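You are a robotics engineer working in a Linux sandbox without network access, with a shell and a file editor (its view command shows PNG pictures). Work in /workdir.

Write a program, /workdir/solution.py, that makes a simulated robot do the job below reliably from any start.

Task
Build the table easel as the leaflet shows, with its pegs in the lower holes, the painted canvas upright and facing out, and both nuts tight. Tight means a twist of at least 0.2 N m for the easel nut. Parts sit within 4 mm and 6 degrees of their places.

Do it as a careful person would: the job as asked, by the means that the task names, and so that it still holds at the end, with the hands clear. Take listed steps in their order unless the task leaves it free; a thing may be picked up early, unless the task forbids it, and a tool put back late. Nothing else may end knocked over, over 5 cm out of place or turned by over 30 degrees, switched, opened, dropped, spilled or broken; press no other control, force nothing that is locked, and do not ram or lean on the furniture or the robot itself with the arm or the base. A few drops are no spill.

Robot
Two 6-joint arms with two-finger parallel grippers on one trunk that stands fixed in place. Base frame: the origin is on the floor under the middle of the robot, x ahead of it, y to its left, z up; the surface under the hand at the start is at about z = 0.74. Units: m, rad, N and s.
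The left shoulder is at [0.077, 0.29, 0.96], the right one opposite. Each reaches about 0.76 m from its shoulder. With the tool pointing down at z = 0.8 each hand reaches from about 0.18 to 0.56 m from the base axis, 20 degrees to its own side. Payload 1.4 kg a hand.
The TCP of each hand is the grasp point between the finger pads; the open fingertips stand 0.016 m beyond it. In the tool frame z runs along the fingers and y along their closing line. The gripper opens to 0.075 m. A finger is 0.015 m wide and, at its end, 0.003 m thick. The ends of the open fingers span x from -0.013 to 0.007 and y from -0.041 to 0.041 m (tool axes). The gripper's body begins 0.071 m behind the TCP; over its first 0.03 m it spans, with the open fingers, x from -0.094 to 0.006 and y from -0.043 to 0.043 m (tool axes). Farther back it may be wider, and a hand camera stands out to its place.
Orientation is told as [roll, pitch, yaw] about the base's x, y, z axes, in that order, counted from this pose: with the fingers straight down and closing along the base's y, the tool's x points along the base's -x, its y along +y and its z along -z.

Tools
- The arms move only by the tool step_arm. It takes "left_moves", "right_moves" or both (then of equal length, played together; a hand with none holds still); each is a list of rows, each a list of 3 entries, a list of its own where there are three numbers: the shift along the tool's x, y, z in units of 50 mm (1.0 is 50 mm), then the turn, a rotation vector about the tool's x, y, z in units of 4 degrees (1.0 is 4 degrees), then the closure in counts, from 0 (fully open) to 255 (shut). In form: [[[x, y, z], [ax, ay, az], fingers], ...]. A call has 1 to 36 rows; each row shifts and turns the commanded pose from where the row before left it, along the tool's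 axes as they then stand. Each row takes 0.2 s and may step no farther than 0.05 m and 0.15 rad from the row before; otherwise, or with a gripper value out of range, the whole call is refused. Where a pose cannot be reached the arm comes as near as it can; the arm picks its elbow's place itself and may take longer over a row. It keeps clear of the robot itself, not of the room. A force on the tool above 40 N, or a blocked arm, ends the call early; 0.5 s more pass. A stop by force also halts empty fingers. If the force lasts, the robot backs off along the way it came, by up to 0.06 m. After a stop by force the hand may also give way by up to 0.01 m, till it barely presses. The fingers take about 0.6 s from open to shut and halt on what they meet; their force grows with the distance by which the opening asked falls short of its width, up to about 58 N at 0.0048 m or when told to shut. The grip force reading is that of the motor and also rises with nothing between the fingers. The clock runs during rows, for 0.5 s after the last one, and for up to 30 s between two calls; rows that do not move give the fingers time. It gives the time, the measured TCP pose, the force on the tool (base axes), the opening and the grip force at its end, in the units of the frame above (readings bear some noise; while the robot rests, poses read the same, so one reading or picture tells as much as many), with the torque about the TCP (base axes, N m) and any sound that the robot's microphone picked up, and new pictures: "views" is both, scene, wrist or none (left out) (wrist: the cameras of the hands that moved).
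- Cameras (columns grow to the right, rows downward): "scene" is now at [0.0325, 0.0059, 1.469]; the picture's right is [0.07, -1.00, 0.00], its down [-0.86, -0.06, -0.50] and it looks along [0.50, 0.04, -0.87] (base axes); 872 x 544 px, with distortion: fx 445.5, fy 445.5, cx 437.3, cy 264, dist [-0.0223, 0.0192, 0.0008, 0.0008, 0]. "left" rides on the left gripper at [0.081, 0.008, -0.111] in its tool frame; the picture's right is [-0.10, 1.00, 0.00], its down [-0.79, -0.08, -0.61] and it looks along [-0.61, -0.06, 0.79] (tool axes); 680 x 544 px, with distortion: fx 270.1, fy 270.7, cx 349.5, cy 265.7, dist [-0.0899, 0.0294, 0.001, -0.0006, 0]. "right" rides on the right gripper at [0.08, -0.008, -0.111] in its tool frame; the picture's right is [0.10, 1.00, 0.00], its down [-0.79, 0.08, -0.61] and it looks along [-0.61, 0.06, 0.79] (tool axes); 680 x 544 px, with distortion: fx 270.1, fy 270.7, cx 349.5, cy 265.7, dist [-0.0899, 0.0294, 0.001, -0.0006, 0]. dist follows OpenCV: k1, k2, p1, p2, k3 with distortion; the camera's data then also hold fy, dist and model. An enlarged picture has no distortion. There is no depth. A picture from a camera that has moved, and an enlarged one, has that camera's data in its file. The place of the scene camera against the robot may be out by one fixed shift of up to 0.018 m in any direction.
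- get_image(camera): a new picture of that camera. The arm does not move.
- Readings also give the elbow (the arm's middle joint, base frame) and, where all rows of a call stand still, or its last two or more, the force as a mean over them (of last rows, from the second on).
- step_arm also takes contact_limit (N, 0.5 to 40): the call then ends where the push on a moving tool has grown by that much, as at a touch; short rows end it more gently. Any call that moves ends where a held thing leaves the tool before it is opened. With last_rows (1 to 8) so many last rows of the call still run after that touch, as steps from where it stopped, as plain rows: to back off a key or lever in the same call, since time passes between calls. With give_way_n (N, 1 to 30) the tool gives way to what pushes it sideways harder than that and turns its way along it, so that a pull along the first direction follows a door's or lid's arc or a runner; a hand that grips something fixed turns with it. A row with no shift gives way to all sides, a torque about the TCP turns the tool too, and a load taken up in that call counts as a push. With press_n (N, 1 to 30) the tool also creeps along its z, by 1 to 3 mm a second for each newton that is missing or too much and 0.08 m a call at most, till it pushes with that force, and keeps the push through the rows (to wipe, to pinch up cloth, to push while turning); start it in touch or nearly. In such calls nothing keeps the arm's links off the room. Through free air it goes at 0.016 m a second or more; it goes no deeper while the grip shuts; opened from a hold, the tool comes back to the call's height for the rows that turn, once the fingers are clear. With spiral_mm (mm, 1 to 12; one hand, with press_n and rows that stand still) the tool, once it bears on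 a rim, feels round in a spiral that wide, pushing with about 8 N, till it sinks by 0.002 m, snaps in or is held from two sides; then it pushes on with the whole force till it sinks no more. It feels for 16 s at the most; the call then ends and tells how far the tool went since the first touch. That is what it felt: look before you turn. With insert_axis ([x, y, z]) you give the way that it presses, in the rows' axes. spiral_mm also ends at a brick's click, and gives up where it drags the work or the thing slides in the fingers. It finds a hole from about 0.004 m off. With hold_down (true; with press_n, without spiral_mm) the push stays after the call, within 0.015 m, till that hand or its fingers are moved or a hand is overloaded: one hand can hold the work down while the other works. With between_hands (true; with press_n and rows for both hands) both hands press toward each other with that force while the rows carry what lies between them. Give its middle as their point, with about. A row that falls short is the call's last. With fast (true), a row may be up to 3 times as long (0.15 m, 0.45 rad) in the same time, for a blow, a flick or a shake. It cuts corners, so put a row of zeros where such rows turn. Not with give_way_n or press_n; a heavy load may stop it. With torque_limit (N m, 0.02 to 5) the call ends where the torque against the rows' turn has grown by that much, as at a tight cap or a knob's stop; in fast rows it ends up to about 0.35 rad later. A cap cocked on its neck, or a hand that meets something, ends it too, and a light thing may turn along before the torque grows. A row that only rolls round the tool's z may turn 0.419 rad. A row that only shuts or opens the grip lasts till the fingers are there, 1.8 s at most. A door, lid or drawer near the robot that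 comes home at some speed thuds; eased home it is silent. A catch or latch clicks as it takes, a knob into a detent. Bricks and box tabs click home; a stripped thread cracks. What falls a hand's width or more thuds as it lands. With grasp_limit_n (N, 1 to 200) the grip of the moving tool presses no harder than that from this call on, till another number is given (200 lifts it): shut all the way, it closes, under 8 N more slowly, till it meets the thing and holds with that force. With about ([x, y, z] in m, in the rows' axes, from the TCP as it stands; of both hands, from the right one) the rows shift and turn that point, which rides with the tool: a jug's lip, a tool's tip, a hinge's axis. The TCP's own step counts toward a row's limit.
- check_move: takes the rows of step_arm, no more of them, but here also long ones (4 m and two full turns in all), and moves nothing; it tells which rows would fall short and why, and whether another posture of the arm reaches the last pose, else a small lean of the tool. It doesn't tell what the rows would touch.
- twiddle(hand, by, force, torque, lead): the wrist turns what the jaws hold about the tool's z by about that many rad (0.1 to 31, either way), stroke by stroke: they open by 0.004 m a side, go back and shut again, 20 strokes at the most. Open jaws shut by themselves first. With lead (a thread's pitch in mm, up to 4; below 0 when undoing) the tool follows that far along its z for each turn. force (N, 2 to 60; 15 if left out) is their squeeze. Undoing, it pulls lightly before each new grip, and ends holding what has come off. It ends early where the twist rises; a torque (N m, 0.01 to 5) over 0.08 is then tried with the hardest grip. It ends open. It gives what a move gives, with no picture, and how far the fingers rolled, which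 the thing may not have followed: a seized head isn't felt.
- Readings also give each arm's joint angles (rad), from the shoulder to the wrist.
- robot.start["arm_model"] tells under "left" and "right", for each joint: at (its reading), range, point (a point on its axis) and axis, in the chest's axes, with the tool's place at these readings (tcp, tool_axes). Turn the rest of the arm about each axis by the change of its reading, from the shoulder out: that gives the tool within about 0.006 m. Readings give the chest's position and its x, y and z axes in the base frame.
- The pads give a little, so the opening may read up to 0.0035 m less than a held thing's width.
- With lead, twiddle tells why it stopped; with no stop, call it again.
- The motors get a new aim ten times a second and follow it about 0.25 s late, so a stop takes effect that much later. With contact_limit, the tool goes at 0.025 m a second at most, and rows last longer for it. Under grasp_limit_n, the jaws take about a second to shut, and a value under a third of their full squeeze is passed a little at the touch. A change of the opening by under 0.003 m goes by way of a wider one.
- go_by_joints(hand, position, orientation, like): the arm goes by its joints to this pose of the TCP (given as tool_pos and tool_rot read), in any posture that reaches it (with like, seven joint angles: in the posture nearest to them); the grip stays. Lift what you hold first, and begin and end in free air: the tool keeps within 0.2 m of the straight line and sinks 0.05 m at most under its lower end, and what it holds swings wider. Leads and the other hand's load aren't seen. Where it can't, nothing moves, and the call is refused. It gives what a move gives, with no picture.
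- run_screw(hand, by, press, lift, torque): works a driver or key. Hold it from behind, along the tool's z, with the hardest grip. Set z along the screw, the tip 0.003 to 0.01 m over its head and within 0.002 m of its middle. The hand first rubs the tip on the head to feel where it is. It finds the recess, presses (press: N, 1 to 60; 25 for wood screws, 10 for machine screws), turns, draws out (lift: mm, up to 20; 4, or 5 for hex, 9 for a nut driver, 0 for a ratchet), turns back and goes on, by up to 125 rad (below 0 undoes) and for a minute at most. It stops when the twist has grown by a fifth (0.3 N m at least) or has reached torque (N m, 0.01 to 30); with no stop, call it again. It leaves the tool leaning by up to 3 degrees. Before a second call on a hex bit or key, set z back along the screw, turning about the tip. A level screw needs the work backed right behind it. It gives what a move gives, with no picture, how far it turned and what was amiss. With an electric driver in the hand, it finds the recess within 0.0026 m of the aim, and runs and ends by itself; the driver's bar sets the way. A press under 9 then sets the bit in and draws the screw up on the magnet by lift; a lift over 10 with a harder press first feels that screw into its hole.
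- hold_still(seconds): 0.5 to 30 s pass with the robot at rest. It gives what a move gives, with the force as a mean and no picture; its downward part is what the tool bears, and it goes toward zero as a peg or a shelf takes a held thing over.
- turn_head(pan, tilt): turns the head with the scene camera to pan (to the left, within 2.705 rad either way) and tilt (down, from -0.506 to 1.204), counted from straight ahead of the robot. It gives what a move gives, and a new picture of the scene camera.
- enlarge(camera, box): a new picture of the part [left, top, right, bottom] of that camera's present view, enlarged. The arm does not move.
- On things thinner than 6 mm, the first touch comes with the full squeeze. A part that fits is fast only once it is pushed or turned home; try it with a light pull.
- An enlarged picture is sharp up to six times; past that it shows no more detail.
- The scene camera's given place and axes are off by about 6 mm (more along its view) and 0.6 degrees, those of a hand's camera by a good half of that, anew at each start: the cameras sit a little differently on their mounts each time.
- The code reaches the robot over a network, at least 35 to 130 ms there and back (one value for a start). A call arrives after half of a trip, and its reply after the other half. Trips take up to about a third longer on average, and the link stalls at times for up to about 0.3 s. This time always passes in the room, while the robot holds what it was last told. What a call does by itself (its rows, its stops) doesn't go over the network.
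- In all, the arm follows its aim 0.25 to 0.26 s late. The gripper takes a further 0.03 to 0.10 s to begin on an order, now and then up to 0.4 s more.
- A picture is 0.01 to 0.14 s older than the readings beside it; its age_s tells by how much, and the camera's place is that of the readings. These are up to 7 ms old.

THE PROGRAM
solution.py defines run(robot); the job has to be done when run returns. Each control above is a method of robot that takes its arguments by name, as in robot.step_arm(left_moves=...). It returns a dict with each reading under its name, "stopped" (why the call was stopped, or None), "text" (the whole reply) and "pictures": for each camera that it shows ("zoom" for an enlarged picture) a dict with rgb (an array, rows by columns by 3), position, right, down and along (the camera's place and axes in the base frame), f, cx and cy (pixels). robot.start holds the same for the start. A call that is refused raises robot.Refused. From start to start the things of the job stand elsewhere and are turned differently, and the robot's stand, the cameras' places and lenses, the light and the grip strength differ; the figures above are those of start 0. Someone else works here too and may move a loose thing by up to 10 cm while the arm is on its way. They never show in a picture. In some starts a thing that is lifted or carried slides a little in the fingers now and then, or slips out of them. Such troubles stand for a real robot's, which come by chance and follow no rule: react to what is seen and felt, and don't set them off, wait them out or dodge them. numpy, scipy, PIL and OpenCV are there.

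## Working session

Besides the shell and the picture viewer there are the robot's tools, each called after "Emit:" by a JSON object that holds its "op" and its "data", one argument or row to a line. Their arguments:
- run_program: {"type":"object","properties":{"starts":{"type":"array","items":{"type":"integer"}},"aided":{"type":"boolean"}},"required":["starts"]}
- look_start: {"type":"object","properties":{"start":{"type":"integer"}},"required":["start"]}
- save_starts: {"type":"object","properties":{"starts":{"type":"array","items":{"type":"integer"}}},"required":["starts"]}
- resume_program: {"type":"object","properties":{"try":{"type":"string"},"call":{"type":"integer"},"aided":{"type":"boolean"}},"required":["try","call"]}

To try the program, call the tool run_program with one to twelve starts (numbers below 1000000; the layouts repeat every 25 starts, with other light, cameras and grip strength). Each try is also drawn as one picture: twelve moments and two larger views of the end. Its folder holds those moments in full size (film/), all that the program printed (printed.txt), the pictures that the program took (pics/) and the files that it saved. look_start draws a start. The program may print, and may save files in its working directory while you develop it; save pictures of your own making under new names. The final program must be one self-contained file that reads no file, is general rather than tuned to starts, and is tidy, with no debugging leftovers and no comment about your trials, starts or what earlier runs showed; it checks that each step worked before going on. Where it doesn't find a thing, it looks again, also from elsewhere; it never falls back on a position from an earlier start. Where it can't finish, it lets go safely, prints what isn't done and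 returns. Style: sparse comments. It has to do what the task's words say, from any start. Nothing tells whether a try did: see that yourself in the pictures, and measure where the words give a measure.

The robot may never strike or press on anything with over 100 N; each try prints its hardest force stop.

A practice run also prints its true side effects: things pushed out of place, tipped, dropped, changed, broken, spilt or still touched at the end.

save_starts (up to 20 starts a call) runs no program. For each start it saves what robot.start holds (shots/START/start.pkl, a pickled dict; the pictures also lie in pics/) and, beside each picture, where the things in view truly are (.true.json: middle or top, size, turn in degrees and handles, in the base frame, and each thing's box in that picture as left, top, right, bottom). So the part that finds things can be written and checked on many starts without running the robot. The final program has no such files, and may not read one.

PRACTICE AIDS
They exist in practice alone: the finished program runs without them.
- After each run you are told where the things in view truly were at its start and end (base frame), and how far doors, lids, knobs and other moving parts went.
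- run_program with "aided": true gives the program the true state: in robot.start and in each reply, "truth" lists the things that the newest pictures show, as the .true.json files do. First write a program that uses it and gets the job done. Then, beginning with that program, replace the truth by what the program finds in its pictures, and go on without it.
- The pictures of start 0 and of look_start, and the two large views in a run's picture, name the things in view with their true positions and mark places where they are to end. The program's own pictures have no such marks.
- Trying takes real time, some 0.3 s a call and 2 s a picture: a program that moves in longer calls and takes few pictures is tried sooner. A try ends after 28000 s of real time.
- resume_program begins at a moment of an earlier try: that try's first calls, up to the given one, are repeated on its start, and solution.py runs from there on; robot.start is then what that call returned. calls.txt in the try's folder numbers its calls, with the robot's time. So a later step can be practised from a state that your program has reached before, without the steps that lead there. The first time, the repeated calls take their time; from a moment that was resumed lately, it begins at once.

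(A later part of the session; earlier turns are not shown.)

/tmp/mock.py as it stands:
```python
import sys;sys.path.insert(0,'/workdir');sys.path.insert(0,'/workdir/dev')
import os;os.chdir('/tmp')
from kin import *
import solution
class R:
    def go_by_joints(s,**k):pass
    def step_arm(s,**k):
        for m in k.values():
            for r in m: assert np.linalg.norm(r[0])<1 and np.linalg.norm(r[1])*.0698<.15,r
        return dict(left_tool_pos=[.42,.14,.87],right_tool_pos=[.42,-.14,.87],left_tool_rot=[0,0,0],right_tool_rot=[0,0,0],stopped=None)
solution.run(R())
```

```bash
cd /workdir/dev; cat bench.py arm.py harness.py fake.py mock.py
```

```text
import collections
from arm import *
from find import *

KIT = ['rail', 'foot', 'foot', 'upright', 'upright', 'peg', 'peg', 'ledge', 'canvas', 'head', 'nut', 'nut']
TRUNK = (SAME, Shape([(-200, 70, -130, 130, 700, 1600)]))


class Bench:
    """The robot, its cameras and what is known of the things on the table."""

    def __init__(self, robot):
        self.robot, self.belief, self.deadline = robot, Belief(), 3000
        self.things, self.fixtures, self.boards, self.head = [], [TRUNK], [], None
        self.arms = [Arm(self, name, robot.start) for name in ('left', 'right')]
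        self.lenses = {name: {k: v for k, v in p.items() if k != 'rgb'} | {'size': np.array(p['rgb'].shape[1::-1])}
                       for name, p in robot.start['pictures'].items()}

    def call(self, control, **arguments):
        try:
            reply = getattr(self.robot, control)(**arguments)
        except self.robot.Refused as refusal:
            raise Refusal(refusal)
        if 'left_tool_pos' in reply:
            for arm in self.arms:
                arm.take(reply)
        if reply.get('time_s', 0) > self.deadline:
            raise Overtime('it has taken too long')
        return reply

    def other(self, arm):
        return self.arms[arm is self.arms[0]]

    def add(self, kind, T, cov):
        self.things.append(self.belief.add(Frame(T, None, kind), cov))
        return self.things[-1]

    def shoot(self, arm=None, at=None, zoom=1.):
        """A view from an arm's camera or the head's, enlarged around a point if there is one."""
        eye, name = (arm.camera, arm.name) if arm else (self.head, 'scene')
        if at is None:
            return View(self.call('get_image', camera=name)['pictures'][name], eye)
        x = apply(inv(eye.world), at)
        return View(self.enlarged(name, x[:2] / x[2], zoom), eye)

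    def enlarged(self, name, slope, zoom):
        lens = self.lenses[name]
        r2, half = min(slope @ slope, 1.5), lens['size'] / zoom / 2
        u = slope * (1 + lens['dist'][0] * r2 + lens['dist'][1] * r2 * r2) * lens['f'] + (lens['cx'], lens['cy'])
        u = np.clip(u, half, lens['size'] - half)
        return self.call('enlarge', camera=name, box=[int(k) for k in np.r_[u - half, u + half]])['pictures']['zoom']

    def screens(self, but=()):
        return [t.solid for t in self.things if t not in but] + [(SAME, Balls(a.balls())) for a in self.arms]

    @staticmethod
    def blur(view, W, P, rough=False):
        """The error that a look at the points P leaves, however well the edges fit, for their frame W."""
        centre = P.mean(0)
        ray = centre - apply(inv(W), view.eye)
        floor = spread(0.08 + 0.3 * np.linalg.norm(ray), 0.12) + rough * spread(2, 0.4)
        extent = np.cov(P.T) + 1e-6 * np.eye(3)
        floor[3:, 3:] += 0.00011 ** 2 * np.linalg.inv(np.trace(extent) * np.eye(3) - extent)
        floor[:3, :3] += np.outer(ray, ray) * (0.002 + 0.00012 / (0.001 + P.std(0).max())) ** 2
        return adjoint(shift(*centre)) @ floor @ adjoint(shift(*centre)).T

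    def sight(self, view, group, least=0.72, rough=False):
        """Fits things that move together to a view and, if they are seen there, learns from it."""
        root = group[0]
        W = root.world
        cov = self.belief.doubt(root, view.frame) + self.blur(view, W, root.shape.P, rough)
        fit = search(view, W, cov, [(inv(W) @ t.world, t.shape) for t in group], self.screens(group))
        fit.good = fit.count >= 14 and fit.quality > least and fit.cost < 22
        if fit.good:
            self.belief.measure(root, view.frame, inv(view.T) @ fit.W, fit.seen, self.blur(view, W, fit.trace.P, rough))
        self.trace(view, group, fit)
        return fit

    def ground(self, thing):
        """Takes in that a thing rests on what is under it."""
        balls, under = moved(thing.world, SKIN[thing.kind]), [t.solid for t in self.things if t is not thing]
        lifts = np.arange(0.012, -0.012, -0.0005)
        k = next((k for k, dz in enumerate(lifts) if clearance(balls + (0, 0, dz, 0), under) < -0.0007), 0)
        if k:
            M = adjoint(inv(thing.world) @ shift(*thing.middle))
            self.belief.insist(thing, None, shift(z=lifts[k - 1]) @ thing.world, M @ spread((300, 300, 1), 300) @ M.T)

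    def trace(self, view, group, fit):
        pass

    def note(self, *words):
        pass

    def showing(self, view, things):
        seen = [view.project(apply(t.world, SKIN[t.kind][:, :3])) for t in things]
        return [t for t, (u, z) in zip(things, seen) if (view.inside(u) & (z > 0.02)).mean() > 0.2]

    def survey_view(self):
        zoom = 1300 / self.lenses['scene']['f']
        return View(stitch([self.enlarged('scene', np.array([u, v]), zoom) for v in (-0.17, 0.2) for u in (-0.6, 0, 0.6)]), self.head)

    def survey(self):
        """Finds the boards, what lies ready on them, the table's edge and the leaflet."""
        picture = self.call('turn_head', pan=0, tilt=0.95)['pictures']['scene']
        self.head = self.belief.add(Frame(camera_pose(picture)), spread(9, 0.5))
        view = self.survey_view()
        chart = Chart(view, TABLE + 0.006, self.screens(), [])
        X = chart.place(np.indices(Chart.SIZE).transpose(1, 2, 0))
        on_table = np.cumsum(cv2.blur(chart.bare.astype(np.float32), (301, 3)) > 0.3, 0) > 0
        for kind, side in (('upright board', 1), ('canvas board', -1)):
            vote = (chart.board + 0.6 * chart.wood) * on_table
            spots = chart.oblongs(vote, SHAPES[kind].high[0] * 2, 0.3, np.radians(np.arange(-105, -74, 2.5)), 1, X[..., 1] * side > 0.05)
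            board = self.add(kind, spots[0][1], spread((9, 9, 0.1), (0.02, 0.02, 2.5)))
            if not self.sight(view, [board], 0.55, True).good:
                raise Trouble('the %s is not to be seen' % kind)
            self.boards.append(board)
        lying = LYING @ pose(rz(np.pi)) @ mm(z=-116.5)
        ready = [('upright', 0, mm(0, y, 20) @ lying, spread((1.5, 0.3, 3), (0.2, 1, 0.5))) for y in (-125, -75)]
        ready += [('peg', 1, mm(x, -108.5, 12.5), spread((1, 2, 0.4), (1, 1, 2))) for x in (30, 85)]
        ready += [('canvas', 1, mm(0, 118, 6), spread((2, 1, 0.3), (1.5, 0.3, 0.7)))]
        for kind, k, T, cov in ready:
            thing = self.add(kind, SAME, 0)
            self.belief.put(thing, self.boards[k], T, cov)
            self.belief.attach(thing, None)
        self.discover(view, on_table)
        for thing in self.things[2:7]:
            self.sight(view, [thing])
        chart = Chart(view, TABLE, self.screens(), [b.solid for b in self.boards])
        rows = cv2.blur((chart.bare & (chart.light > -0.3)).astype(np.float32), (1, 9))[:, 230:530] > 0.5
        self.edge = chart.place((np.percentile(rows.argmax(0), 35), 0))[0]
        clear = (chart.bare | ~chart.shown | (chart.red > 0.03) & (chart.red < 0.22) | (chart.yellow > 0.1) & (chart.red > 0))
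        tape = (chart.red < -0.3) & (chart.yellow < -0.4) & (X[..., 1] < 0)
        self.clear = cv2.medianBlur(((clear | tape) & (X[..., 0] > self.edge)).astype(np.uint8), 15) > 0
        self.table = chart
        paper = chart.shown & (chart.yellow < -0.15) & (np.abs(chart.red + 0.1) < 0.12) & (chart.light > -0.1) & (X[..., 0] > 0.6)
        paper = X[cv2.erode((paper & (np.abs(X[..., 1]) < 0.35)).astype(np.uint8), np.ones((9, 9))) > 0] * 1000
        if len(paper):
            x = np.percentile(paper[:, 0], 0.1) - 12
            self.fixtures.append((SAME, Shape([(x, x + 200, paper[:, 1].min() - 15, paper[:, 1].max() + 15, 740, 1030)])))
        self.table.view, self.on_table = None, on_table

    def missing(self):
        return list((collections.Counter(KIT) - collections.Counter(t.kind for t in self.things)).elements())

    def forget(self, thing):
        if thing.kind == 'canvas':
            self.belief.attach(thing, None)
            self.belief.loosen(thing, spread((8, 4, 1), (2, 1, 3)))
        elif thing in self.things:
            self.things.remove(thing)

    def discover(self, view, wanted=None):
        """Looks for the missing parts anywhere in a view."""
        chart = Chart(view, TABLE + 0.016, self.screens(self.boards), [b.solid for b in self.boards])
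        found = []
        for kind, fit in find_parts(chart, self.missing(), self.screens(self.boards), [t.solid for t in self.things[2:]], wanted):
            M, ray = adjoint(shift(*SHAPES[kind].centre)), unit(fit.W[:3, 3] - view.eye) @ fit.W[:3, :3]
            cov = spread(2, (5, 2, 2) if kind in BARS else 8)
            cov[:3, :3] += np.outer(ray, ray) * 0.004 ** 2
            found.append(self.add(kind, fit.W, M @ cov @ M.T))
            self.sight(view, found[-1:])
        for thing in found:
            self.ground(thing)
        self.note('found', [(t.kind, t.middle) for t in found], 'missing', self.missing())
from belief import *
from body import *
from vision import camera_pose

STIFFNESS = np.array([80, 80, 80, 10, 10, 10.])
FRICTION = np.array([4.0, 11.5, 8.5, 5.5, 5.5, 6.5]) / 1000
BACKLASH = np.array([2.4, 0.6, 0.2, 0.5, 1.2, 1.5]) / 1000
DROOP = np.array([0, 0.4, 0.5, 2, 1.3, 1.5]) / 1000
GIVE = np.array([0, 0.7, 0.6, 5, 7, 1]) / 1000
PLAY = np.diag((np.array([0.9, 0.7, 0.7, 1.0, 1.1, 1.5]) / 1000) ** 2)
LINK_MASS = np.triu(np.tile([1.47, 0.98, 0.47, 0.4, 0.75], (6, 1)), -1)
MASS = {'rail': 0.06, 'foot': 0.07, 'upright': 0.03, 'peg': 0.025, 'ledge': 0.075, 'canvas': 0.1, 'head': 0.06, 'nut': 0.04}
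LEVER = np.array([0.55, 0.55, 0.45, 0.3, 0.24, 0.16])
WIDEST = 0.075


def closure(opening):
    return round(255 * (1 - min(opening, WIDEST) / WIDEST))


class Trouble(Exception):
    pass


class Refusal(Trouble):
    pass


class Overtime(Exception):
    pass


class JointError(Frame):
    """What the joints' true angles have beyond their readings."""

    def __init__(self, arm, parent):
        super().__init__(np.eye(4), parent)
        self.arm, self.q = arm, np.zeros(6)

    def twists(self):
        _, P, A = chain(self.arm.side, self.arm.q)
        return adjoint(self.arm.base.T) @ np.vstack([np.cross(P, A).T, A.T])

    def bump(self, d):
        self.q = self.q + d
        self.arm.refresh()


class Arm:
    """Moves by true joint angles q; the commands make up for the readings' errors, friction and load."""

    def __init__(self, bench, name, start):
        self.bench, self.name, self.side = bench, name, SIDE[name]
        belief, shoulder = bench.belief, shift(0.06, 0.3 * self.side, 0.92)
        self.base = belief.add(Frame(shoulder @ pose(ry(-0.013)) @ inv(shoulder)), 0)
        self.zero = belief.add(JointError(self, self.base), 0)
        self.distrust(1)
        self.tool = belief.add(JointError(self, self.zero), PLAY)
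        mount = inv(read_pose(start, name)) @ camera_pose(start['pictures'][name])
        self.camera = belief.add(Frame(mount, self.tool), spread((2.5, 2.5, 3.5), 0.25))
        self.held, self.width, self.fingers, self.command = None, 0., 0, None
        self.slack, self.lag = np.zeros(6), {1: FRICTION.copy(), -1: -FRICTION}
        self.read = read_joints(start, name)
        self.take(start)

    def distrust(self, share):
        """Adds a share of the doubt that there is at first about the arm's mount and its joints' zeros."""
        self.bench.belief.loosen(self.base, share * spread((13, 6, 3), (0.25, 0.35, 0.1)), shift(0.06, 0.3 * self.side, 0.92))
        self.bench.belief.loosen(self.zero, share * np.diag(np.array([0.012, 0.008, 0.008, 0.05, 0.04, 0.05]) ** 2))

    def take(self, reply):
        T, q = read_pose(reply, self.name), read_joints(reply, self.name)
        here = fk(self.side, q)
        weight = np.repeat([4., 0.8], 3)
        J = jacobian(self.side, q) * weight[:, None]
        miss = np.r_[T[:3, 3] - here[:3, 3], rotvec(T[:3, :3] @ here[:3, :3].T)] * weight
        q = q + np.linalg.solve(J.T @ J + np.eye(6), J.T @ miss)
        keep = np.full(6, math.exp(-np.abs(q - self.read).max() / 0.06))
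        self.bench.belief.fade(self.tool, keep, PLAY)
        self.tool.q = self.tool.q * keep
        self.slack = np.clip(self.slack - (q - self.read), -BACKLASH, BACKLASH)
        self.read, self.opening = q, reply[self.name + '_gripper_width']
        self.force, self.angles = np.array(reply[self.name + '_wrist_force']), list(reply[self.name + '_joint angles'])
        self.refresh()

    def lagging(self):
        return np.zeros(6) if self.command is None else self.command - self.read + self.load(self.read) / STIFFNESS

    def bearing(self):
        """The joint torques with which the arm pushes on something."""
        lag = self.lagging()
        return STIFFNESS * (lag - np.clip(lag, -1.3 * FRICTION, 1.3 * FRICTION))

    def refresh(self):
        self.q = self.read + self.error(self.read + self.zero.q, self.bearing()) + self.slack
        self.tool.T = fk(self.side, self.q)

    def error(self, q, bearing=0.):
        T, P, A = chain(self.side, q)
        centres = np.array([(P[1] + P[2]) / 2, (P[2] + P[3]) / 2, P[3], P[4], apply(T, (-0.04, 0, -0.1))])
        moment = LINK_MASS @ centres - LINK_MASS.sum(1)[:, None] * P
        torque = 9.81 * (A[:, 1] * moment[:, 0] - A[:, 0] * moment[:, 1]) + self.load(q) - bearing
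        return self.zero.q + self.tool.q + GIVE * torque + DROOP * np.tanh(torque / 0.05)

    def torques(self, q, force, point):
        """The joint torques of a force at a point of the tool frame."""
        T, P, A = chain(self.side, q)
        return np.cross(A, apply(T, point) - P) @ force

    def load(self, q):
        if not self.held:
            return np.zeros(6)
        return self.torques(q, -9.81 * MASS[self.held.kind] * EZ, apply(self.held.T, self.held.shape.centre))

    @property
    def T(self):
        return self.tool.world

    def pose(self, q):
        return self.base.T @ fk(self.side, q)

    def solve(self, T, margin=0.03):
        q = ik(self.side, inv(self.base.T) @ T, margin)
        if q is not None and margin >= 0 and ((q - self.zero.q < LOW + margin) | (q - self.zero.q > HIGH - margin)).any():
            return None
        return q

    def balls(self, q=None, opening=None):
        q = self.q if q is None else q
        hand = hand_balls(self.opening if opening is None else opening)
        return np.vstack([moved(self.pose(q), hand), moved(self.base.T, link_balls(self.side, q))])

    def send(self, commands, fingers=None, **options):
        """Plays joint commands as rows, and gives the last reply."""
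        self.fingers = self.fingers if fingers is None else fingers
        poses = [fk(self.side, self.command)]
        for q in commands:
            T = fk(self.side, q)
            n = int(max(np.divide(gap(poses[-1], T), (0.048, 0.145)))) + 1
            poses += [fk(self.side, self.command + (q - self.command) * k / n) for k in range(1, n + 1)]
            self.command = q
        rows = [row_between(A, B, self.fingers) for A, B in zip(poses, poses[1:])]
        for k in range(0, len(rows), 36):
            try:
                reply = self.bench.call('step_arm', **{self.name + '_moves': rows[k:k + 36]}, **options)
            except Refusal:
                self.command = None
                raise
            if 'out of reach' in reply['text']:
                reply['stopped'] = reply['stopped'] or 'out of reach'
            if reply['stopped']:
                for arm in self.bench.arms:
                    arm.command = None
                break
        return reply

    def anchor(self, again=False):
        """Makes the command known again: where the arm stands if it is lost, else where it ought to be."""
        if self.command is None or again:
            if self.command is None:
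                self.command = np.clip(self.read, LOW + 0.01, HIGH - 0.01)
            T = fk(self.side, self.command)
            try:
                self.bench.call('go_by_joints', hand=self.name, position=T[:3, 3].tolist(), orientation=euler_of(T), like=self.angles)
            except Refusal as refusal:
                self.bench.note('anchor refused', refusal)

    def aims(self, path):
        """The commands that lead through true joint angles, and the way that each joint last went."""
        commands, way, at = [], np.zeros(6), self.q
        for q in path:
            turn = np.where(np.abs(q - at) > 0.0015, np.sign(q - at), 0)
            way, at = np.where(turn != 0, turn, way), np.where(turn != 0, q, at)
            lag = np.select([way > 0, way < 0], [self.lag[1], self.lag[-1]], (self.lag[1] + self.lag[-1]) / 2)
            slack = np.where(way != 0, -way * BACKLASH, self.slack)
            commands.append(np.clip(q - self.error(q) - slack + lag - self.load(q) / STIFFNESS, LOW + 0.005, HIGH - 0.005))
        return commands, way

    def follow(self, path, free=True, fingers=None):
        self.anchor()
        before, start = self.read, self.q
        commands, way = self.aims(path)
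        reply = self.send(commands + commands[-1:], fingers)
        self.check(reply)
        if free:
            if len(path) > 12 or (np.abs(self.lagging() - way * FRICTION) > 0.005 + FRICTION * (1.4 - np.abs(way) * 0.7)).any():
                self.anchor(True)
            lag, stuck = self.lagging(), np.abs(self.read - before) < 0.3 * np.abs(path[-1] - start)
            for sign in (1, -1):
                gain = np.where((way == sign) & (np.abs(lag - sign * FRICTION) < 0.016), 0.3 + 0.4 * stuck, 0)
                self.lag[sign] = self.lag[sign] + gain * (lag - self.lag[sign])
            self.slack = np.where((way != 0) & (np.abs(self.read - before) > 0.02), -way * BACKLASH, self.slack)
            self.refresh()

    def holding(self):
        return self.opening > self.width - 0.006

    def check(self, reply):
        if self.held and not self.holding():
            raise Trouble('the %s slipped out of the fingers' % self.held.kind)
        if reply['stopped']:
            raise Trouble('the %s arm was stopped: %s' % (self.name, reply['stopped']))
        return reply

    def travel(self, route, fingers=None):
        path = []
        for a, b in zip(route, route[1:]):
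            n = int(max(np.abs(b - a) @ LEVER / 0.045, np.abs(b - a).sum() / 0.16)) + 2
            t = np.arange(1, n + 1) / n
            path += list(a + np.outer(0.6 * t + 0.2 - 0.2 * np.cos(np.pi * t), b - a))
        self.follow(path, True, fingers)

    def steps(self, goal, speed=0.06, start=None):
        """True joint angles along a straight line to the goal pose, one for each row."""
        start = self.T if start is None else start
        far, turn = gap(start, goal)
        n = int(max(far / (0.2 * speed), turn / 0.08)) + 1
        return self.path([blend(start, goal, k / n) for k in range(1, n + 1)])

    def path(self, poses):
        path = [self.solve(T, -1) for T in poses]
        if any(q is None for q in path):
            raise Trouble('a move of the %s arm is out of reach' % self.name)
        return path

    def line(self, goal, speed=0.06, free=True):
        self.follow(self.steps(goal, speed), free)

    def settle(self, goal, mm_within, deg_within=0.8, tries=5, at=None):
        """Corrects till the point at (a pose in the tool frame) is within the limits, along its own axes, of where the goal puts it."""
        at = np.eye(4) if at is None else at
        for _ in range(tries + 1):
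            miss = offset(goal @ at, self.T @ at)
            if (np.abs(miss[:3]) * 1000 <= mm_within).all() and (np.degrees(np.abs(miss[3:])) <= deg_within).all() or _ == tries:
                return miss
            self.line(goal)

    def push(self, poses, force, point, moment=np.zeros(3)):
        """Leads the tool through poses while a point of it (tool frame) pushes with a force and twists with a moment."""
        self.anchor()
        path = self.path(poses)
        more = [(self.torques(q, force, point) + chain(self.side, q)[2] @ moment) * (1 / STIFFNESS + GIVE) for q in path]
        return self.check(self.send(np.add(self.aims(path)[0], more)))

    def rest(self):
        """The command under which the arm bears on nothing."""
        return self.read + (self.lag[1] + self.lag[-1]) / 2 - self.load(self.q) / STIFFNESS

    def grip(self, opening, force=200):
        """Opens to a width, or shuts with a force if that is 0."""
        self.anchor()
        self.send([self.rest()] * 2, closure(opening), grasp_limit_n=force)
        for _ in range(4):
            before = self.opening
            self.anchor()
            self.send([self.command])
            if abs(self.opening - before) < 0.0004:
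                break
import resource,pickle,glob,os,time,traceback,json
from job import *
import util
np.set_printoptions(precision=4,suppress=True,linewidth=190)
T0=time.time();LIMIT=[3400]
def fmt(w):
    if isinstance(w,np.ndarray) and w.shape==(6,): return '[%.1f %.1f %.1f|%.1f %.1f %.1f]'%(*(w[:3]*1e3),*np.degrees(w[3:]))
    if isinstance(w,(float,np.floating)): return '%.4g'%w
    return str(w)
class Dev(Job):
    def __init__(s,robot):
        s.n=0;s.t=0;s.pic=0;s.last=None;s.tr=[];super().__init__(robot)
    def note(s,*w,f='log.txt'):
        open(f,'a').write('%d %.0fs '%(s.n,s.t)+' '.join(map(fmt,w))+'\n')
        if f=='log.txt':s.note(*w,f='all.txt')
    def call(s,control,**k):
        if time.time()-T0>LIMIT[0]:s.note('REAL TIME UP');raise KeyboardInterrupt
        r=super().call(control,**k);s.n+=1;s.t=r.get('time_s',s.t)
        if r.get('stopped'):s.note('STOPPED',control,r['stopped'])
        if 'left_tool_pos' in r:
            s.reply={k:v for k,v in r.items() if k!='pictures'}
            extra=[l for l in r['text'].split('\n') if any(w in l.lower() for w in('sound','click','thud','crack','heard'))]
            if extra:s.note('SOUND',extra)
            open('replies.txt','a').write(f'--- {s.n} {control}\n'+r['text']+'\n')
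        return r
    def trace(s,view,group,fit):
        if s.last is not view:s.pic+=1;s.tr=[];s.last=view
        s.tr.append(fit.trace);r=group[0]
        if fit.count:s.note('  pic',s.pic,'+'.join(t.kind for t in group[:2])+('..' if len(group)>2 else ''),'OK' if fit.good else 'BAD','n%d q%.2f c%.1f'%(fit.count,fit.quality,fit.cost),offset(fit.prior,fit.W),f='all.txt')
        os.makedirs('ov',exist_ok=True);im=util.overlay(view,s.tr)
        cv2.imwrite('ov/%03d.jpg'%s.pic,im[:,:,::-1],[1,85])
    def __getstate__(s):
        return {k:v for k,v in s.__dict__.items() if k not in('robot','last','tr')}|dict(last=None,tr=[])
    def mark(s,name):
        s.note('MARK',name,time.strftime('%H:%M:%S'),'cpu %.0f rss %d'%(time.process_time(),resource.getrusage(0).ru_maxrss/1024));c=s.__class__;s.__class__=Dev;pickle.dump(s,open('ck_%d.pkl'%s.n,'wb'));s.__class__=c
        open('/workdir/runs/marks.txt','a').write(json.dumps([os.getcwd(),s.n,s.t,name,s.arms[0].read.tolist(),s.arms[1].read.tolist()])+'\n')
        if name==s.stop:raise KeyboardInterrupt
def refresh(j):
    for o,n in zip(j.slots,easel_slots()):
        o.__class__=n.__class__;o.__dict__.update({k:v for k,v in n.__dict__.items() if k not in('part','on')})
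    for a in j.arms:a.angles=getattr(a,'angles',None) or j.reply[a.name+'_joint angles']
    for t in j.things:t.shape=SHAPES[t.kind]
    j.failures=collections.Counter();j.tried=None;j.moves=collections.Counter();j.deadline=3000
def start(robot,cls=Dev,stop=None):
    if robot.start.get('time_s',1)==0: j=cls(robot)
    else:
        q=np.r_[read_joints(robot.start,'left'),read_joints(robot.start,'right')];st=os.getcwd().split('_start')[-1].split('_')[0]
        M=[m for m in map(json.loads,open('/workdir/runs/marks.txt')) if m[0].split('_start')[-1].split('_')[0]==st and os.path.exists(f'{m[0]}/ck_{m[1]}.pkl')]
        d,n=min(M[::-1],key=lambda m:np.abs(np.r_[m[4],m[5]]-q).max()+1e-4*abs(m[2]-robot.start.get('time_s',m[2])))[:2]
        j=pickle.load(open(f'{d}/ck_{n}.pkl','rb'));j.__class__=cls;j.robot=robot;refresh(j);j.note('RESUMED',d,n)
    j.stop=stop;t0=time.time()
    try:j.build()
    except KeyboardInterrupt:pass
    except Exception:
        j.note(traceback.format_exc());print(traceback.format_exc()[-200:]);j.stop=None;j.mark('failed')
    print('end',j.n,'%.0f s sim, %.0f s real'%(j.t,time.time()-t0))
    return j
import sys;sys.path.insert(0,'/workdir/dev')
from ck import *
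class FA(Arm):
    def error(s,q,b=0):return np.zeros(6)
    def anchor(s,again=False):s.command=s.read
    def load(s,q):return np.zeros(6)
    def put(s,q,f=None):
        s.read=q;s.slack=np.zeros(6);s.refresh();s.bench.n+=1
        if f is not None and not s.held:s.opening=(1-f/255)*WIDEST
        if s.bench.n>3000:raise Overtime('calls')
    def follow(s,path,free=True,fingers=None):s.put(path[-1],fingers)
    def push(s,poses,*a):s.put(s.path(poses)[-1])
    def grip(s,o,force=0):s.opening=o or (s.width+.001 if s.held else s.bench.want)
class OK:good=True;quality=1;count=100
class Fake(Job):
    n=0;want=.03;log=None
    def note(s,*w):
        if w[0] in('aside','drag','fetch','TROUBLE'):s.log.append(' '.join(map(fmt,w[:4] if w[0]!='TROUBLE' else w)))
        if w[0]=='aside' and w[4]:s.log[-1]+=' slant'
    def glance(s,arm,first=None):return {first:OK}
    def close_look(s,*a):pass
    def feel(s,arm):pass
    def held_flat(s,*a):pass
    def review(s):
        s.unsure=False
        for a in s.arms:s.park(a)
    def hunt(s,*a):pass
    def relocate(s):return True
    def watch(s,eyes,parts,K,span):return set(parts),set()
    def vantage(s,*a):return None
    def surround(s,arm,part,grasp,goal,above):s.want=grasp.width;super().surround(arm,part,grasp,goal,above)
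    def run_down(s,arm,nut,span):
        s.log.append('span %.1f'%span);nut.T=inv(nut.parent.world)@s.aim();arm.follow(arm.path(s.stroke(0,-span,0)))
    def height(s,*a):return 0
    def regrip(s,arm,nut,a,f):arm.follow(arm.path(s.stroke(a,a,0)))
    def twist(s,arm,g):return True
def fake(n,rng=None):
    if isinstance(n,tuple):b=ck(*n);b.__class__=Fake;del b.note;b.n=0
    else:b=mock(n,Fake);b.site=b.choose_site()
    for a in b.arms:a.read=a.q;a.__class__=FA;a.refresh()
    b.log=[];return b
if __name__=='__main__':
    for n in eval(sys.argv[1]):
        t0=time.time();b=fake(n)
        try:b.build();r='OK'
        except (Trouble,Overtime) as e:r='FAIL '+str(e);cv2.imwrite('/tmp/f_%s.png'%(n if isinstance(n,int) else n[0]),show(b,n))
        L=[l for l in b.log if not l.startswith('fetch') or float(l.split()[3])>3]
        print(n,r,'%.0fs'%(time.time()-t0),'%.2f %.2f %.0f'%(*b.site[:2,3],math.degrees(yaw_of(b.site))),'|'.join(k+('*%d'%c if c>1 else '') for k,c in [(k,len(list(g))) for k,g in itertools.groupby(L)]).replace('left','L').replace('right ','R ').replace('aside','as'),flush=True)
from plan import *
from truth import *
import pickle
np.set_printoptions(precision=3,suppress=True,linewidth=170)
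class R0:
    def __init__(s,n):s.start=pickle.load(open(f'/workdir/shots/{n}/start.pkl','rb'))
def mock(n,cls=Planner):
    b=cls(R0(n))
    for a in b.arms:
        a.base.T=np.eye(4);a.read=ik(a.side,pose(rz(1.22*a.side)@DOWN,(.13,.56*a.side,.98)));a.refresh()
    F=true_frames(true_things(n))
    if not [f for f in F if f.kind=='canvas board']:F.append(Frame([f for f in F if f.kind=='canvas'][0].T@inv(mm(0,118,6)),None,'canvas board'))
    for k in('upright board','canvas board'):b.boards.append(b.add(k,[f for f in F if f.kind==k][0].T,spread(1,1)));b.boards[-1].T[2,3]=TABLE
    for f in F:
        if 'board' not in f.kind:
            T=f.T.copy()
            if f.kind=='peg':T=pose(T[:3,:3],f.middle-T[:3,:3]@f.shape.centre)
            t=b.add(f.kind,T,spread(1,1))
            if f.kind in('rail','foot','ledge','head','nut') and f.tilt>.7:
                c=t.middle;R0_=rz(yaw_of(T));best=None
                for a in np.radians(np.arange(0,360,10)):
                    R=rot(np.array([math.cos(a),math.sin(a),0])*math.radians(f.tilt))@R0_;W=pose(R,c-R@t.shape.centre)
                    g=clearance(moved(W,SKIN[f.kind]),[x.solid for x in b.boards])
                    if best is None or g>best[0]:best=(g,W)
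                t.T=shift(z=max(0,-best[0]-.0007))@best[1]
    b.edge=min(b.boards[1].T[0,3]-.15,b.boards[0].T[0,3]-.15)-.04
    b.table=Chart.__new__(Chart);b.table.level=TABLE;X=b.table.place(np.indices(Chart.SIZE).transpose(1,2,0))
    b.clear=(X[...,0]>b.edge)&(X[...,1]<b.boards[0].T[1,3]+.2)&(X[...,1]>b.boards[1].T[1,3]-.3)
    x,y=(b.boards[0].T+b.boards[1].T)[:2,3]*500;b.fixtures.append((SAME,Shape([(x+325,x+500,y-170,y+170,740,1030)])))
    return b
def draw(b,name='',extra=()):
    im=np.full(Chart.SIZE+(3,),255,np.uint8);im[~b.clear]=200
    for T,s in b.fixtures[1:]:im[cover(T,s.points)]=(170,220,170)
    for t in b.things:
        for h in t.shape.hulls:im[cover(t.world,h)]={'nut':(0,200,255),'canvas':(255,0,0),'peg':(0,200,255),'rail':(0,0,220),'head':(0,150,0),'ledge':(200,0,200),'foot':(40,90,160)}.get(t.kind,(120,120,120) if 'board' in t.kind and h[:,2].max()<.007 else (60,60,60))
    for W,s in extra:cv2.drawContours(im,cv2.findContours(cover(W,s.points).astype(np.uint8),0,1)[0],-1,(0,0,0),1)
    for s in (1,-1):
        for r in (.6,.7):cv2.circle(im,(int((.3*s+.76)/.002),int((.06-.12)/.002)),int(r/.002),(0,0,0),1)
    im=np.ascontiguousarray(im[::-1,::-1][50:-40,70:-80]);cv2.putText(im,str(name),(5,30),0,1,(0,0,0),2);return im
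def sheet(ims,cols,f=.6):
    ims=ims+[ims[0]*0]*(-len(ims)%cols)
    cv2.imwrite('/workdir/pics/s.png',cv2.resize(np.vstack([np.hstack(ims[k:k+cols]) for k in range(0,len(ims),cols)]),None,fx=f,fy=f,interpolation=cv2.INTER_AREA))
```

```bash
cd /workdir/dev; cat find.py belief.py; cat /tmp/o1
```

```text
from vision import *
from parts import *

SAME = np.eye(4)
LYING = pose(rz(np.pi / 2) @ rx(np.pi / 2))
BARS = {
    'rail': [mm()],
    'foot': [pose(rz(a)) @ mm(0, -23.5) for a in (-np.pi / 2, np.pi / 2)],
    'ledge': [pose(rz(a)) @ mm(0, 9.4, 3) for a in (0, np.pi)],
    'head': [pose(rz(a)) @ mm(0, 8, 6) @ pose(rx(-0.12)) for a in (0, np.pi)],
    'upright': [pose(rz(a)) @ LYING @ mm(0, 12, -106) for a in (0, np.pi)],
}


def ramp(x, low, high):
    return np.clip((x - low) / (high - low), 0, 1)


class Chart:
    """A view laid flat on a level, in colours relative to the bare table's. Rows run along x, columns along y."""
    CELL, LOW, SIZE = 0.002, np.array([0.12, -0.76]), (420, 760)

    def __init__(self, view, level, screens, boards):
        self.view, self.level = view, level
        grid = np.stack(np.meshgrid(*map(np.arange, self.SIZE), indexing='ij'), -1)
        X = self.place(grid)
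        u, z = view.project(X)
        light = np.log(cv2.remap(cv2.GaussianBlur(view.light, (0, 0), 1), u.astype(np.float32), None, cv2.INTER_LINEAR,
                                 borderMode=cv2.BORDER_REPLICATE))
        coarse = X[1::3, 1::3]
        hidden = np.zeros(coarse.shape[:2], np.uint8)
        for T, shape in screens:
            for rows, part in zip(hidden.reshape(14, -1), apply(inv(T), coarse).reshape(14, -1, 3)):
                rows |= shape.hides(part, apply(inv(T), view.eye), shape.halo + 0.002)
        self.shown = view.inside(u, 2) & (z > 0.02) & (cv2.resize(hidden, self.SIZE[::-1], interpolation=cv2.INTER_NEAREST) == 0)
        tones = np.dstack([light[..., 1], light[..., 0] - light[..., 1], light[..., 1] - light[..., 2]])
        bare = self.shown & (X[..., 0] > 0.36) & (X[..., 0] < 0.8) & (np.abs(X[..., 1]) < 0.55) & (tones[..., 2] > 0.1)
        for T, shape in boards:
            bare &= (np.abs(apply(inv(T), X)[..., :2]) > shape.high[:2] + 0.01).any(-1)
        sample = tones[bare] if bare.sum() > 50 else tones.reshape(-1, 3)
        table = np.median(sample[sample[:, 0] >= np.median(sample[:, 0])], 0)
        table = np.median(sample[np.abs(sample[:, 1] - table[1]) < 0.04], 0)
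        self.light, self.red, self.yellow = (tones - table).transpose(2, 0, 1)
        self.bare = self.shown & (np.abs(self.red) < 0.055) & (np.abs(self.yellow) < 0.11) & (self.light > -0.45)
        warm = ramp(self.red, 0.03, 0.07) * ramp(self.red, 0.4, 0.3) * ramp(self.yellow, -0.2, -0.1)
        pale = ramp(self.light + 1.6 * self.yellow, -0.38, -0.18)
        self.wood, self.board = warm * pale, warm * (1 - pale)

    def place(self, cells):
        xy = self.LOW + np.asarray(cells) * self.CELL
        return np.concatenate([xy, np.full(xy.shape[:-1] + (1,), self.level)], -1)

    def cells(self, X):
        at = np.clip(np.round((X[..., :2] - self.LOW) / self.CELL).astype(int), 0, np.array(self.SIZE) - 1)
        return at[..., 0], at[..., 1]

    def oblongs(self, vote, length, width, yaws, keep, wanted=None):
        """Poses on the table, x along the length, of the oblongs that gather most votes beyond their surroundings'."""
        vote = cv2.resize((vote * self.shown).astype(np.float32), None, fx=0.5, fy=0.5, interpolation=cv2.INTER_AREA)
        n = int(math.hypot(length, width) / self.CELL / 4) + 5
        d = np.stack(np.meshgrid(*[np.arange(-n, n + 1) * 2 * self.CELL] * 2, indexing='ij'), -1)
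        scores = []
        for yaw in yaws:
            beyond = (np.abs(d @ rz(yaw)[:2, :2]) - (length / 2, width / 2)).max(-1)
            core, rim = ramp(beyond, 0.002, -0.002), (beyond > 0.008) & (beyond < 0.02)
            scores.append(cv2.filter2D(vote, -1, (core / core.sum() - 0.4 * rim / rim.sum()).astype(np.float32),
                                       borderType=cv2.BORDER_CONSTANT))
        scores = np.array(scores)
        best = scores.max(0) if wanted is None else scores.max(0) * wanted[::2, ::2]
        return [(best[i, j], pose(rz(yaws[scores[:, i, j].argmax()]), self.place((2 * i + 0.5, 2 * j + 0.5)) * (1, 1, 0) + TABLE * EZ))
                for i, j in peaks(best, 9, keep)]

    def share(self, layer, T, shape):
        """The mean of a layer over the shown part of a solid's middle."""
        P = apply(T, shape.centre + (shape.P[::5] - shape.centre) * 0.8)
        at = self.cells(self.view.on_level(self.view.project(P)[0], self.level))
        return (layer[at] * self.shown[at]).sum() / max(1, self.shown[at].sum())


def find_bars(chart, kinds, others, wanted):
    """Fits of the wooden bars that the chart shows, as (kind, fit), best first."""
    found = []
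    for score, T in chart.oblongs(chart.wood, 0.18, 0.032, np.arange(0, np.pi, np.pi / 45), 4 + 2 * len(kinds), wanted):
        if score < 0.22:
            break
        hidden = 1 - chart.shown[chart.cells(apply(T, np.outer(np.linspace(-0.11, 0.11, 23), EX)))].mean()
        cov = spread((9 + 50 * hidden, 6, 5), (7, 3, 3))
        for kind in dict.fromkeys(kinds):
            for lie in BARS[kind]:
                M = adjoint(inv(lie))
                fit = search(chart.view, T @ lie, M @ cov @ M.T, [(SAME, SHAPES[kind])], others, 2)
                if fit.quality > 0.7 and fit.count > 50 and chart.share(chart.bare, fit.W, SHAPES[kind]) < 0.15:
                    found.append((kind, fit))
    return sorted(found, key=lambda c: -c[1].count ** 0.5 * (c[1].quality - 0.62) + 0.02 * c[1].cost)


def find_brass(chart, kinds, others, wanted):
    """Fits of the nuts and pegs that the chart shows, as (kind, fit), best first."""
    brass = cv2.GaussianBlur((ramp(chart.yellow, 0.22, 0.36) * (chart.red > -0.12) * chart.shown).astype(np.float32), (0, 0), 4.5)
    found = []
    for cell in peaks(brass * wanted, 13, 8):
        if brass[tuple(cell)] < 0.15:
            break
        at = chart.view.on_level(chart.view.project(chart.place(cell))[0], TABLE + 0.011)
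        lies = {'nut': [SAME] + [pose(rz(a) @ rx(0.55)) for a in np.arange(0, 6, 1.05)],
                'peg': [pose(rz(a)) for a in np.arange(0, 6.2, 0.52)]}
        for kind in dict.fromkeys(kinds):
            shape = SHAPES[kind]
            for lie in lies[kind]:
                fit = search(chart.view, shift(*at) @ lie @ shift(*-shape.centre), spread(3.5, (9, 9, 1) if kind == 'nut' else (4, 1, 10)),
                             [(SAME, shape)], others, 2)
                if fit.quality > 0.75 and fit.count > 20 and chart.share(chart.bare, fit.W, shape) < 0.25:
                    found.append((kind, fit))
    return sorted(found, key=lambda c: -c[1].count ** 0.5 * (c[1].quality - 0.62) + 0.02 * c[1].cost)


def overlap(a, b):
    """The share of solid a that lies within solid b's outline, seen from above."""
    P = apply(inv(b[0]) @ a[0], a[1].centre + (a[1].P[::4] - a[1].centre) * 0.8)
    return b[1].hides(P - inv(b[0])[:3, 2] * 0.05, P.mean(0) + inv(b[0])[:3, 2] * 5, 0.002).mean()


def find_parts(chart, kinds, others, known, wanted=None):
    """One fit for as many of the kinds as the chart shows apart from the known solids."""
    wanted = np.ones(Chart.SIZE) if wanted is None else wanted
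    left, chosen = list(kinds), []
    for finder, group in ((find_bars, BARS), (find_brass, ('nut', 'peg'))):
        group = [k for k in kinds if k in group]
        for kind, fit in finder(chart, group, others, wanted) if group else ():
            solid = fit.W, SHAPES[kind]
            if kind in left and all(min(overlap(solid, s), overlap(s, solid)) < 0.25 for s in known):
                left.remove(kind)
                known = known + [solid]
                chosen.append((kind, fit))
    return chosen
from parts import *


class Frame:
    """An uncertain pose within a parent frame; a part, if it has a kind."""

    def __init__(self, T, parent=None, kind=None):
        self.T, self.parent, self.kind = T.copy(), parent, kind
        self.shape = SHAPES.get(kind)

    @property
    def world(self):
        return self.T if self.parent is None else self.parent.world @ self.T

    @property
    def middle(self):
        return apply(self.world, self.shape.centre)

    @property
    def solid(self):
        return self.world, self.shape

    def lineage(self):
        return [self] + ([] if self.parent is None else self.parent.lineage())

    def twists(self):
        return adjoint(self.world)

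    def bump(self, d):
        self.T = self.T @ nudge(d)


class Belief:
    """One Kalman filter over the errors of all frames: cameras, arms and parts."""

    def __init__(self):
        self.slots, self.P = {}, np.zeros((0, 0))

    def add(self, frame, cov):
        n = len(self.P)
        self.slots[frame] = slice(n, n + 6)
        self.P = np.pad(self.P, (0, 6))
        self.P[n:, n:] = cov
        return frame

    def rates(self, frame, base):
        """How each error moves frame against base, along and about frame's own axes."""
        A = np.zeros((6, len(self.P)))
        for sign, end in ((1, frame), (-1, base)):
            for f in end.lineage() if end else ():
                A[:, self.slots[f]] += sign * f.twists()
        return adjoint(inv(frame.world)) @ A

    def doubt(self, frame, base):
        A = self.rates(frame, base)
        return A @ self.P @ A.T

    def loosen(self, frame, cov, at=None):
        """Adds doubt, given in the frame's own axes or in those of the pose at."""
        M = np.eye(6) if at is None else adjoint(inv(frame.world) @ at)
        s = self.slots[frame]
        self.P[s, s] += M @ cov @ M.T

    def fade(self, frame, keep, cov):
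        """Forgets the share 1 - keep of each of a frame's errors, in favour of cov."""
        s = self.slots[frame]
        self.P[s] *= keep[:, None]
        self.P[:, s] *= keep
        self.P[s, s] += cov * np.sqrt(np.outer(1 - keep ** 2, 1 - keep ** 2))

    def snapshot(self):
        """Gives a function that takes back all that is learnt from now on."""
        P, states = self.P.copy(), [(f, dict(vars(f))) for f in self.slots]

        def undo():
            self.P = P.copy()
            for frame, state in states:
                vars(frame).update(state)
        return undo

    def put(self, frame, parent, T, cov):
        frame.parent, frame.T = parent, T.copy()
        self.fade(frame, np.zeros(6), cov)

    def turn(self, frame, T):
        """Gives a symmetric part other axes."""
        s, M = self.slots[frame], adjoint(inv(T))
        self.P[s] = M @ self.P[s]
        self.P[:, s] = self.P[:, s] @ M.T
        frame.T = frame.T @ T

    def attach(self, frame, parent):
        F = np.eye(len(self.P))
        F[self.slots[frame]] = self.rates(frame, parent)
        self.P = F @ self.P @ F.T
        frame.T, frame.parent = frame.world if parent is None else inv(parent.world) @ frame.world, parent

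    def measure(self, frame, base, T, seen, floor):
        """Takes in that frame is best thought at T within base, after a look worth the information seen."""
        done = np.zeros(len(self.P))
        for _ in range(3):
            A = self.rates(frame, base)
            S = A @ self.P @ A.T + floor
            miss = offset(frame.world, T if base is None else base.world @ T) + A @ done
            step = self.P @ A.T @ np.linalg.solve(S, miss) - done
            for f, s in self.slots.items():
                f.bump(step[s])
            done += step
        B = A @ self.P
        self.P = self.P - B.T @ np.linalg.solve(np.eye(6) + seen @ S, seen) @ B
        self.P = (self.P + self.P.T) / 2

    def insist(self, frame, base, T, cov):
        """Takes in that frame lies at T within base, give or take cov."""
        W, S = frame.world, self.doubt(frame, base) + spread(0.01, 0.01)
        W = W @ nudge(S @ np.linalg.solve(S + cov, offset(W, T if base is None else base.world @ T)))
        self.measure(frame, base, W if base is None else inv(base.world) @ W, np.linalg.inv(cov), spread(0.01, 0.01))
3 OK 38s 0.43 0.11 25 as foot L 4.362|as foot L 2.692|drag nut L 4|as nut L 4.597|as rail L 3.689 slant|as ledge L 3.714|span 2.3|as nut R 3.334|span 3.3
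```

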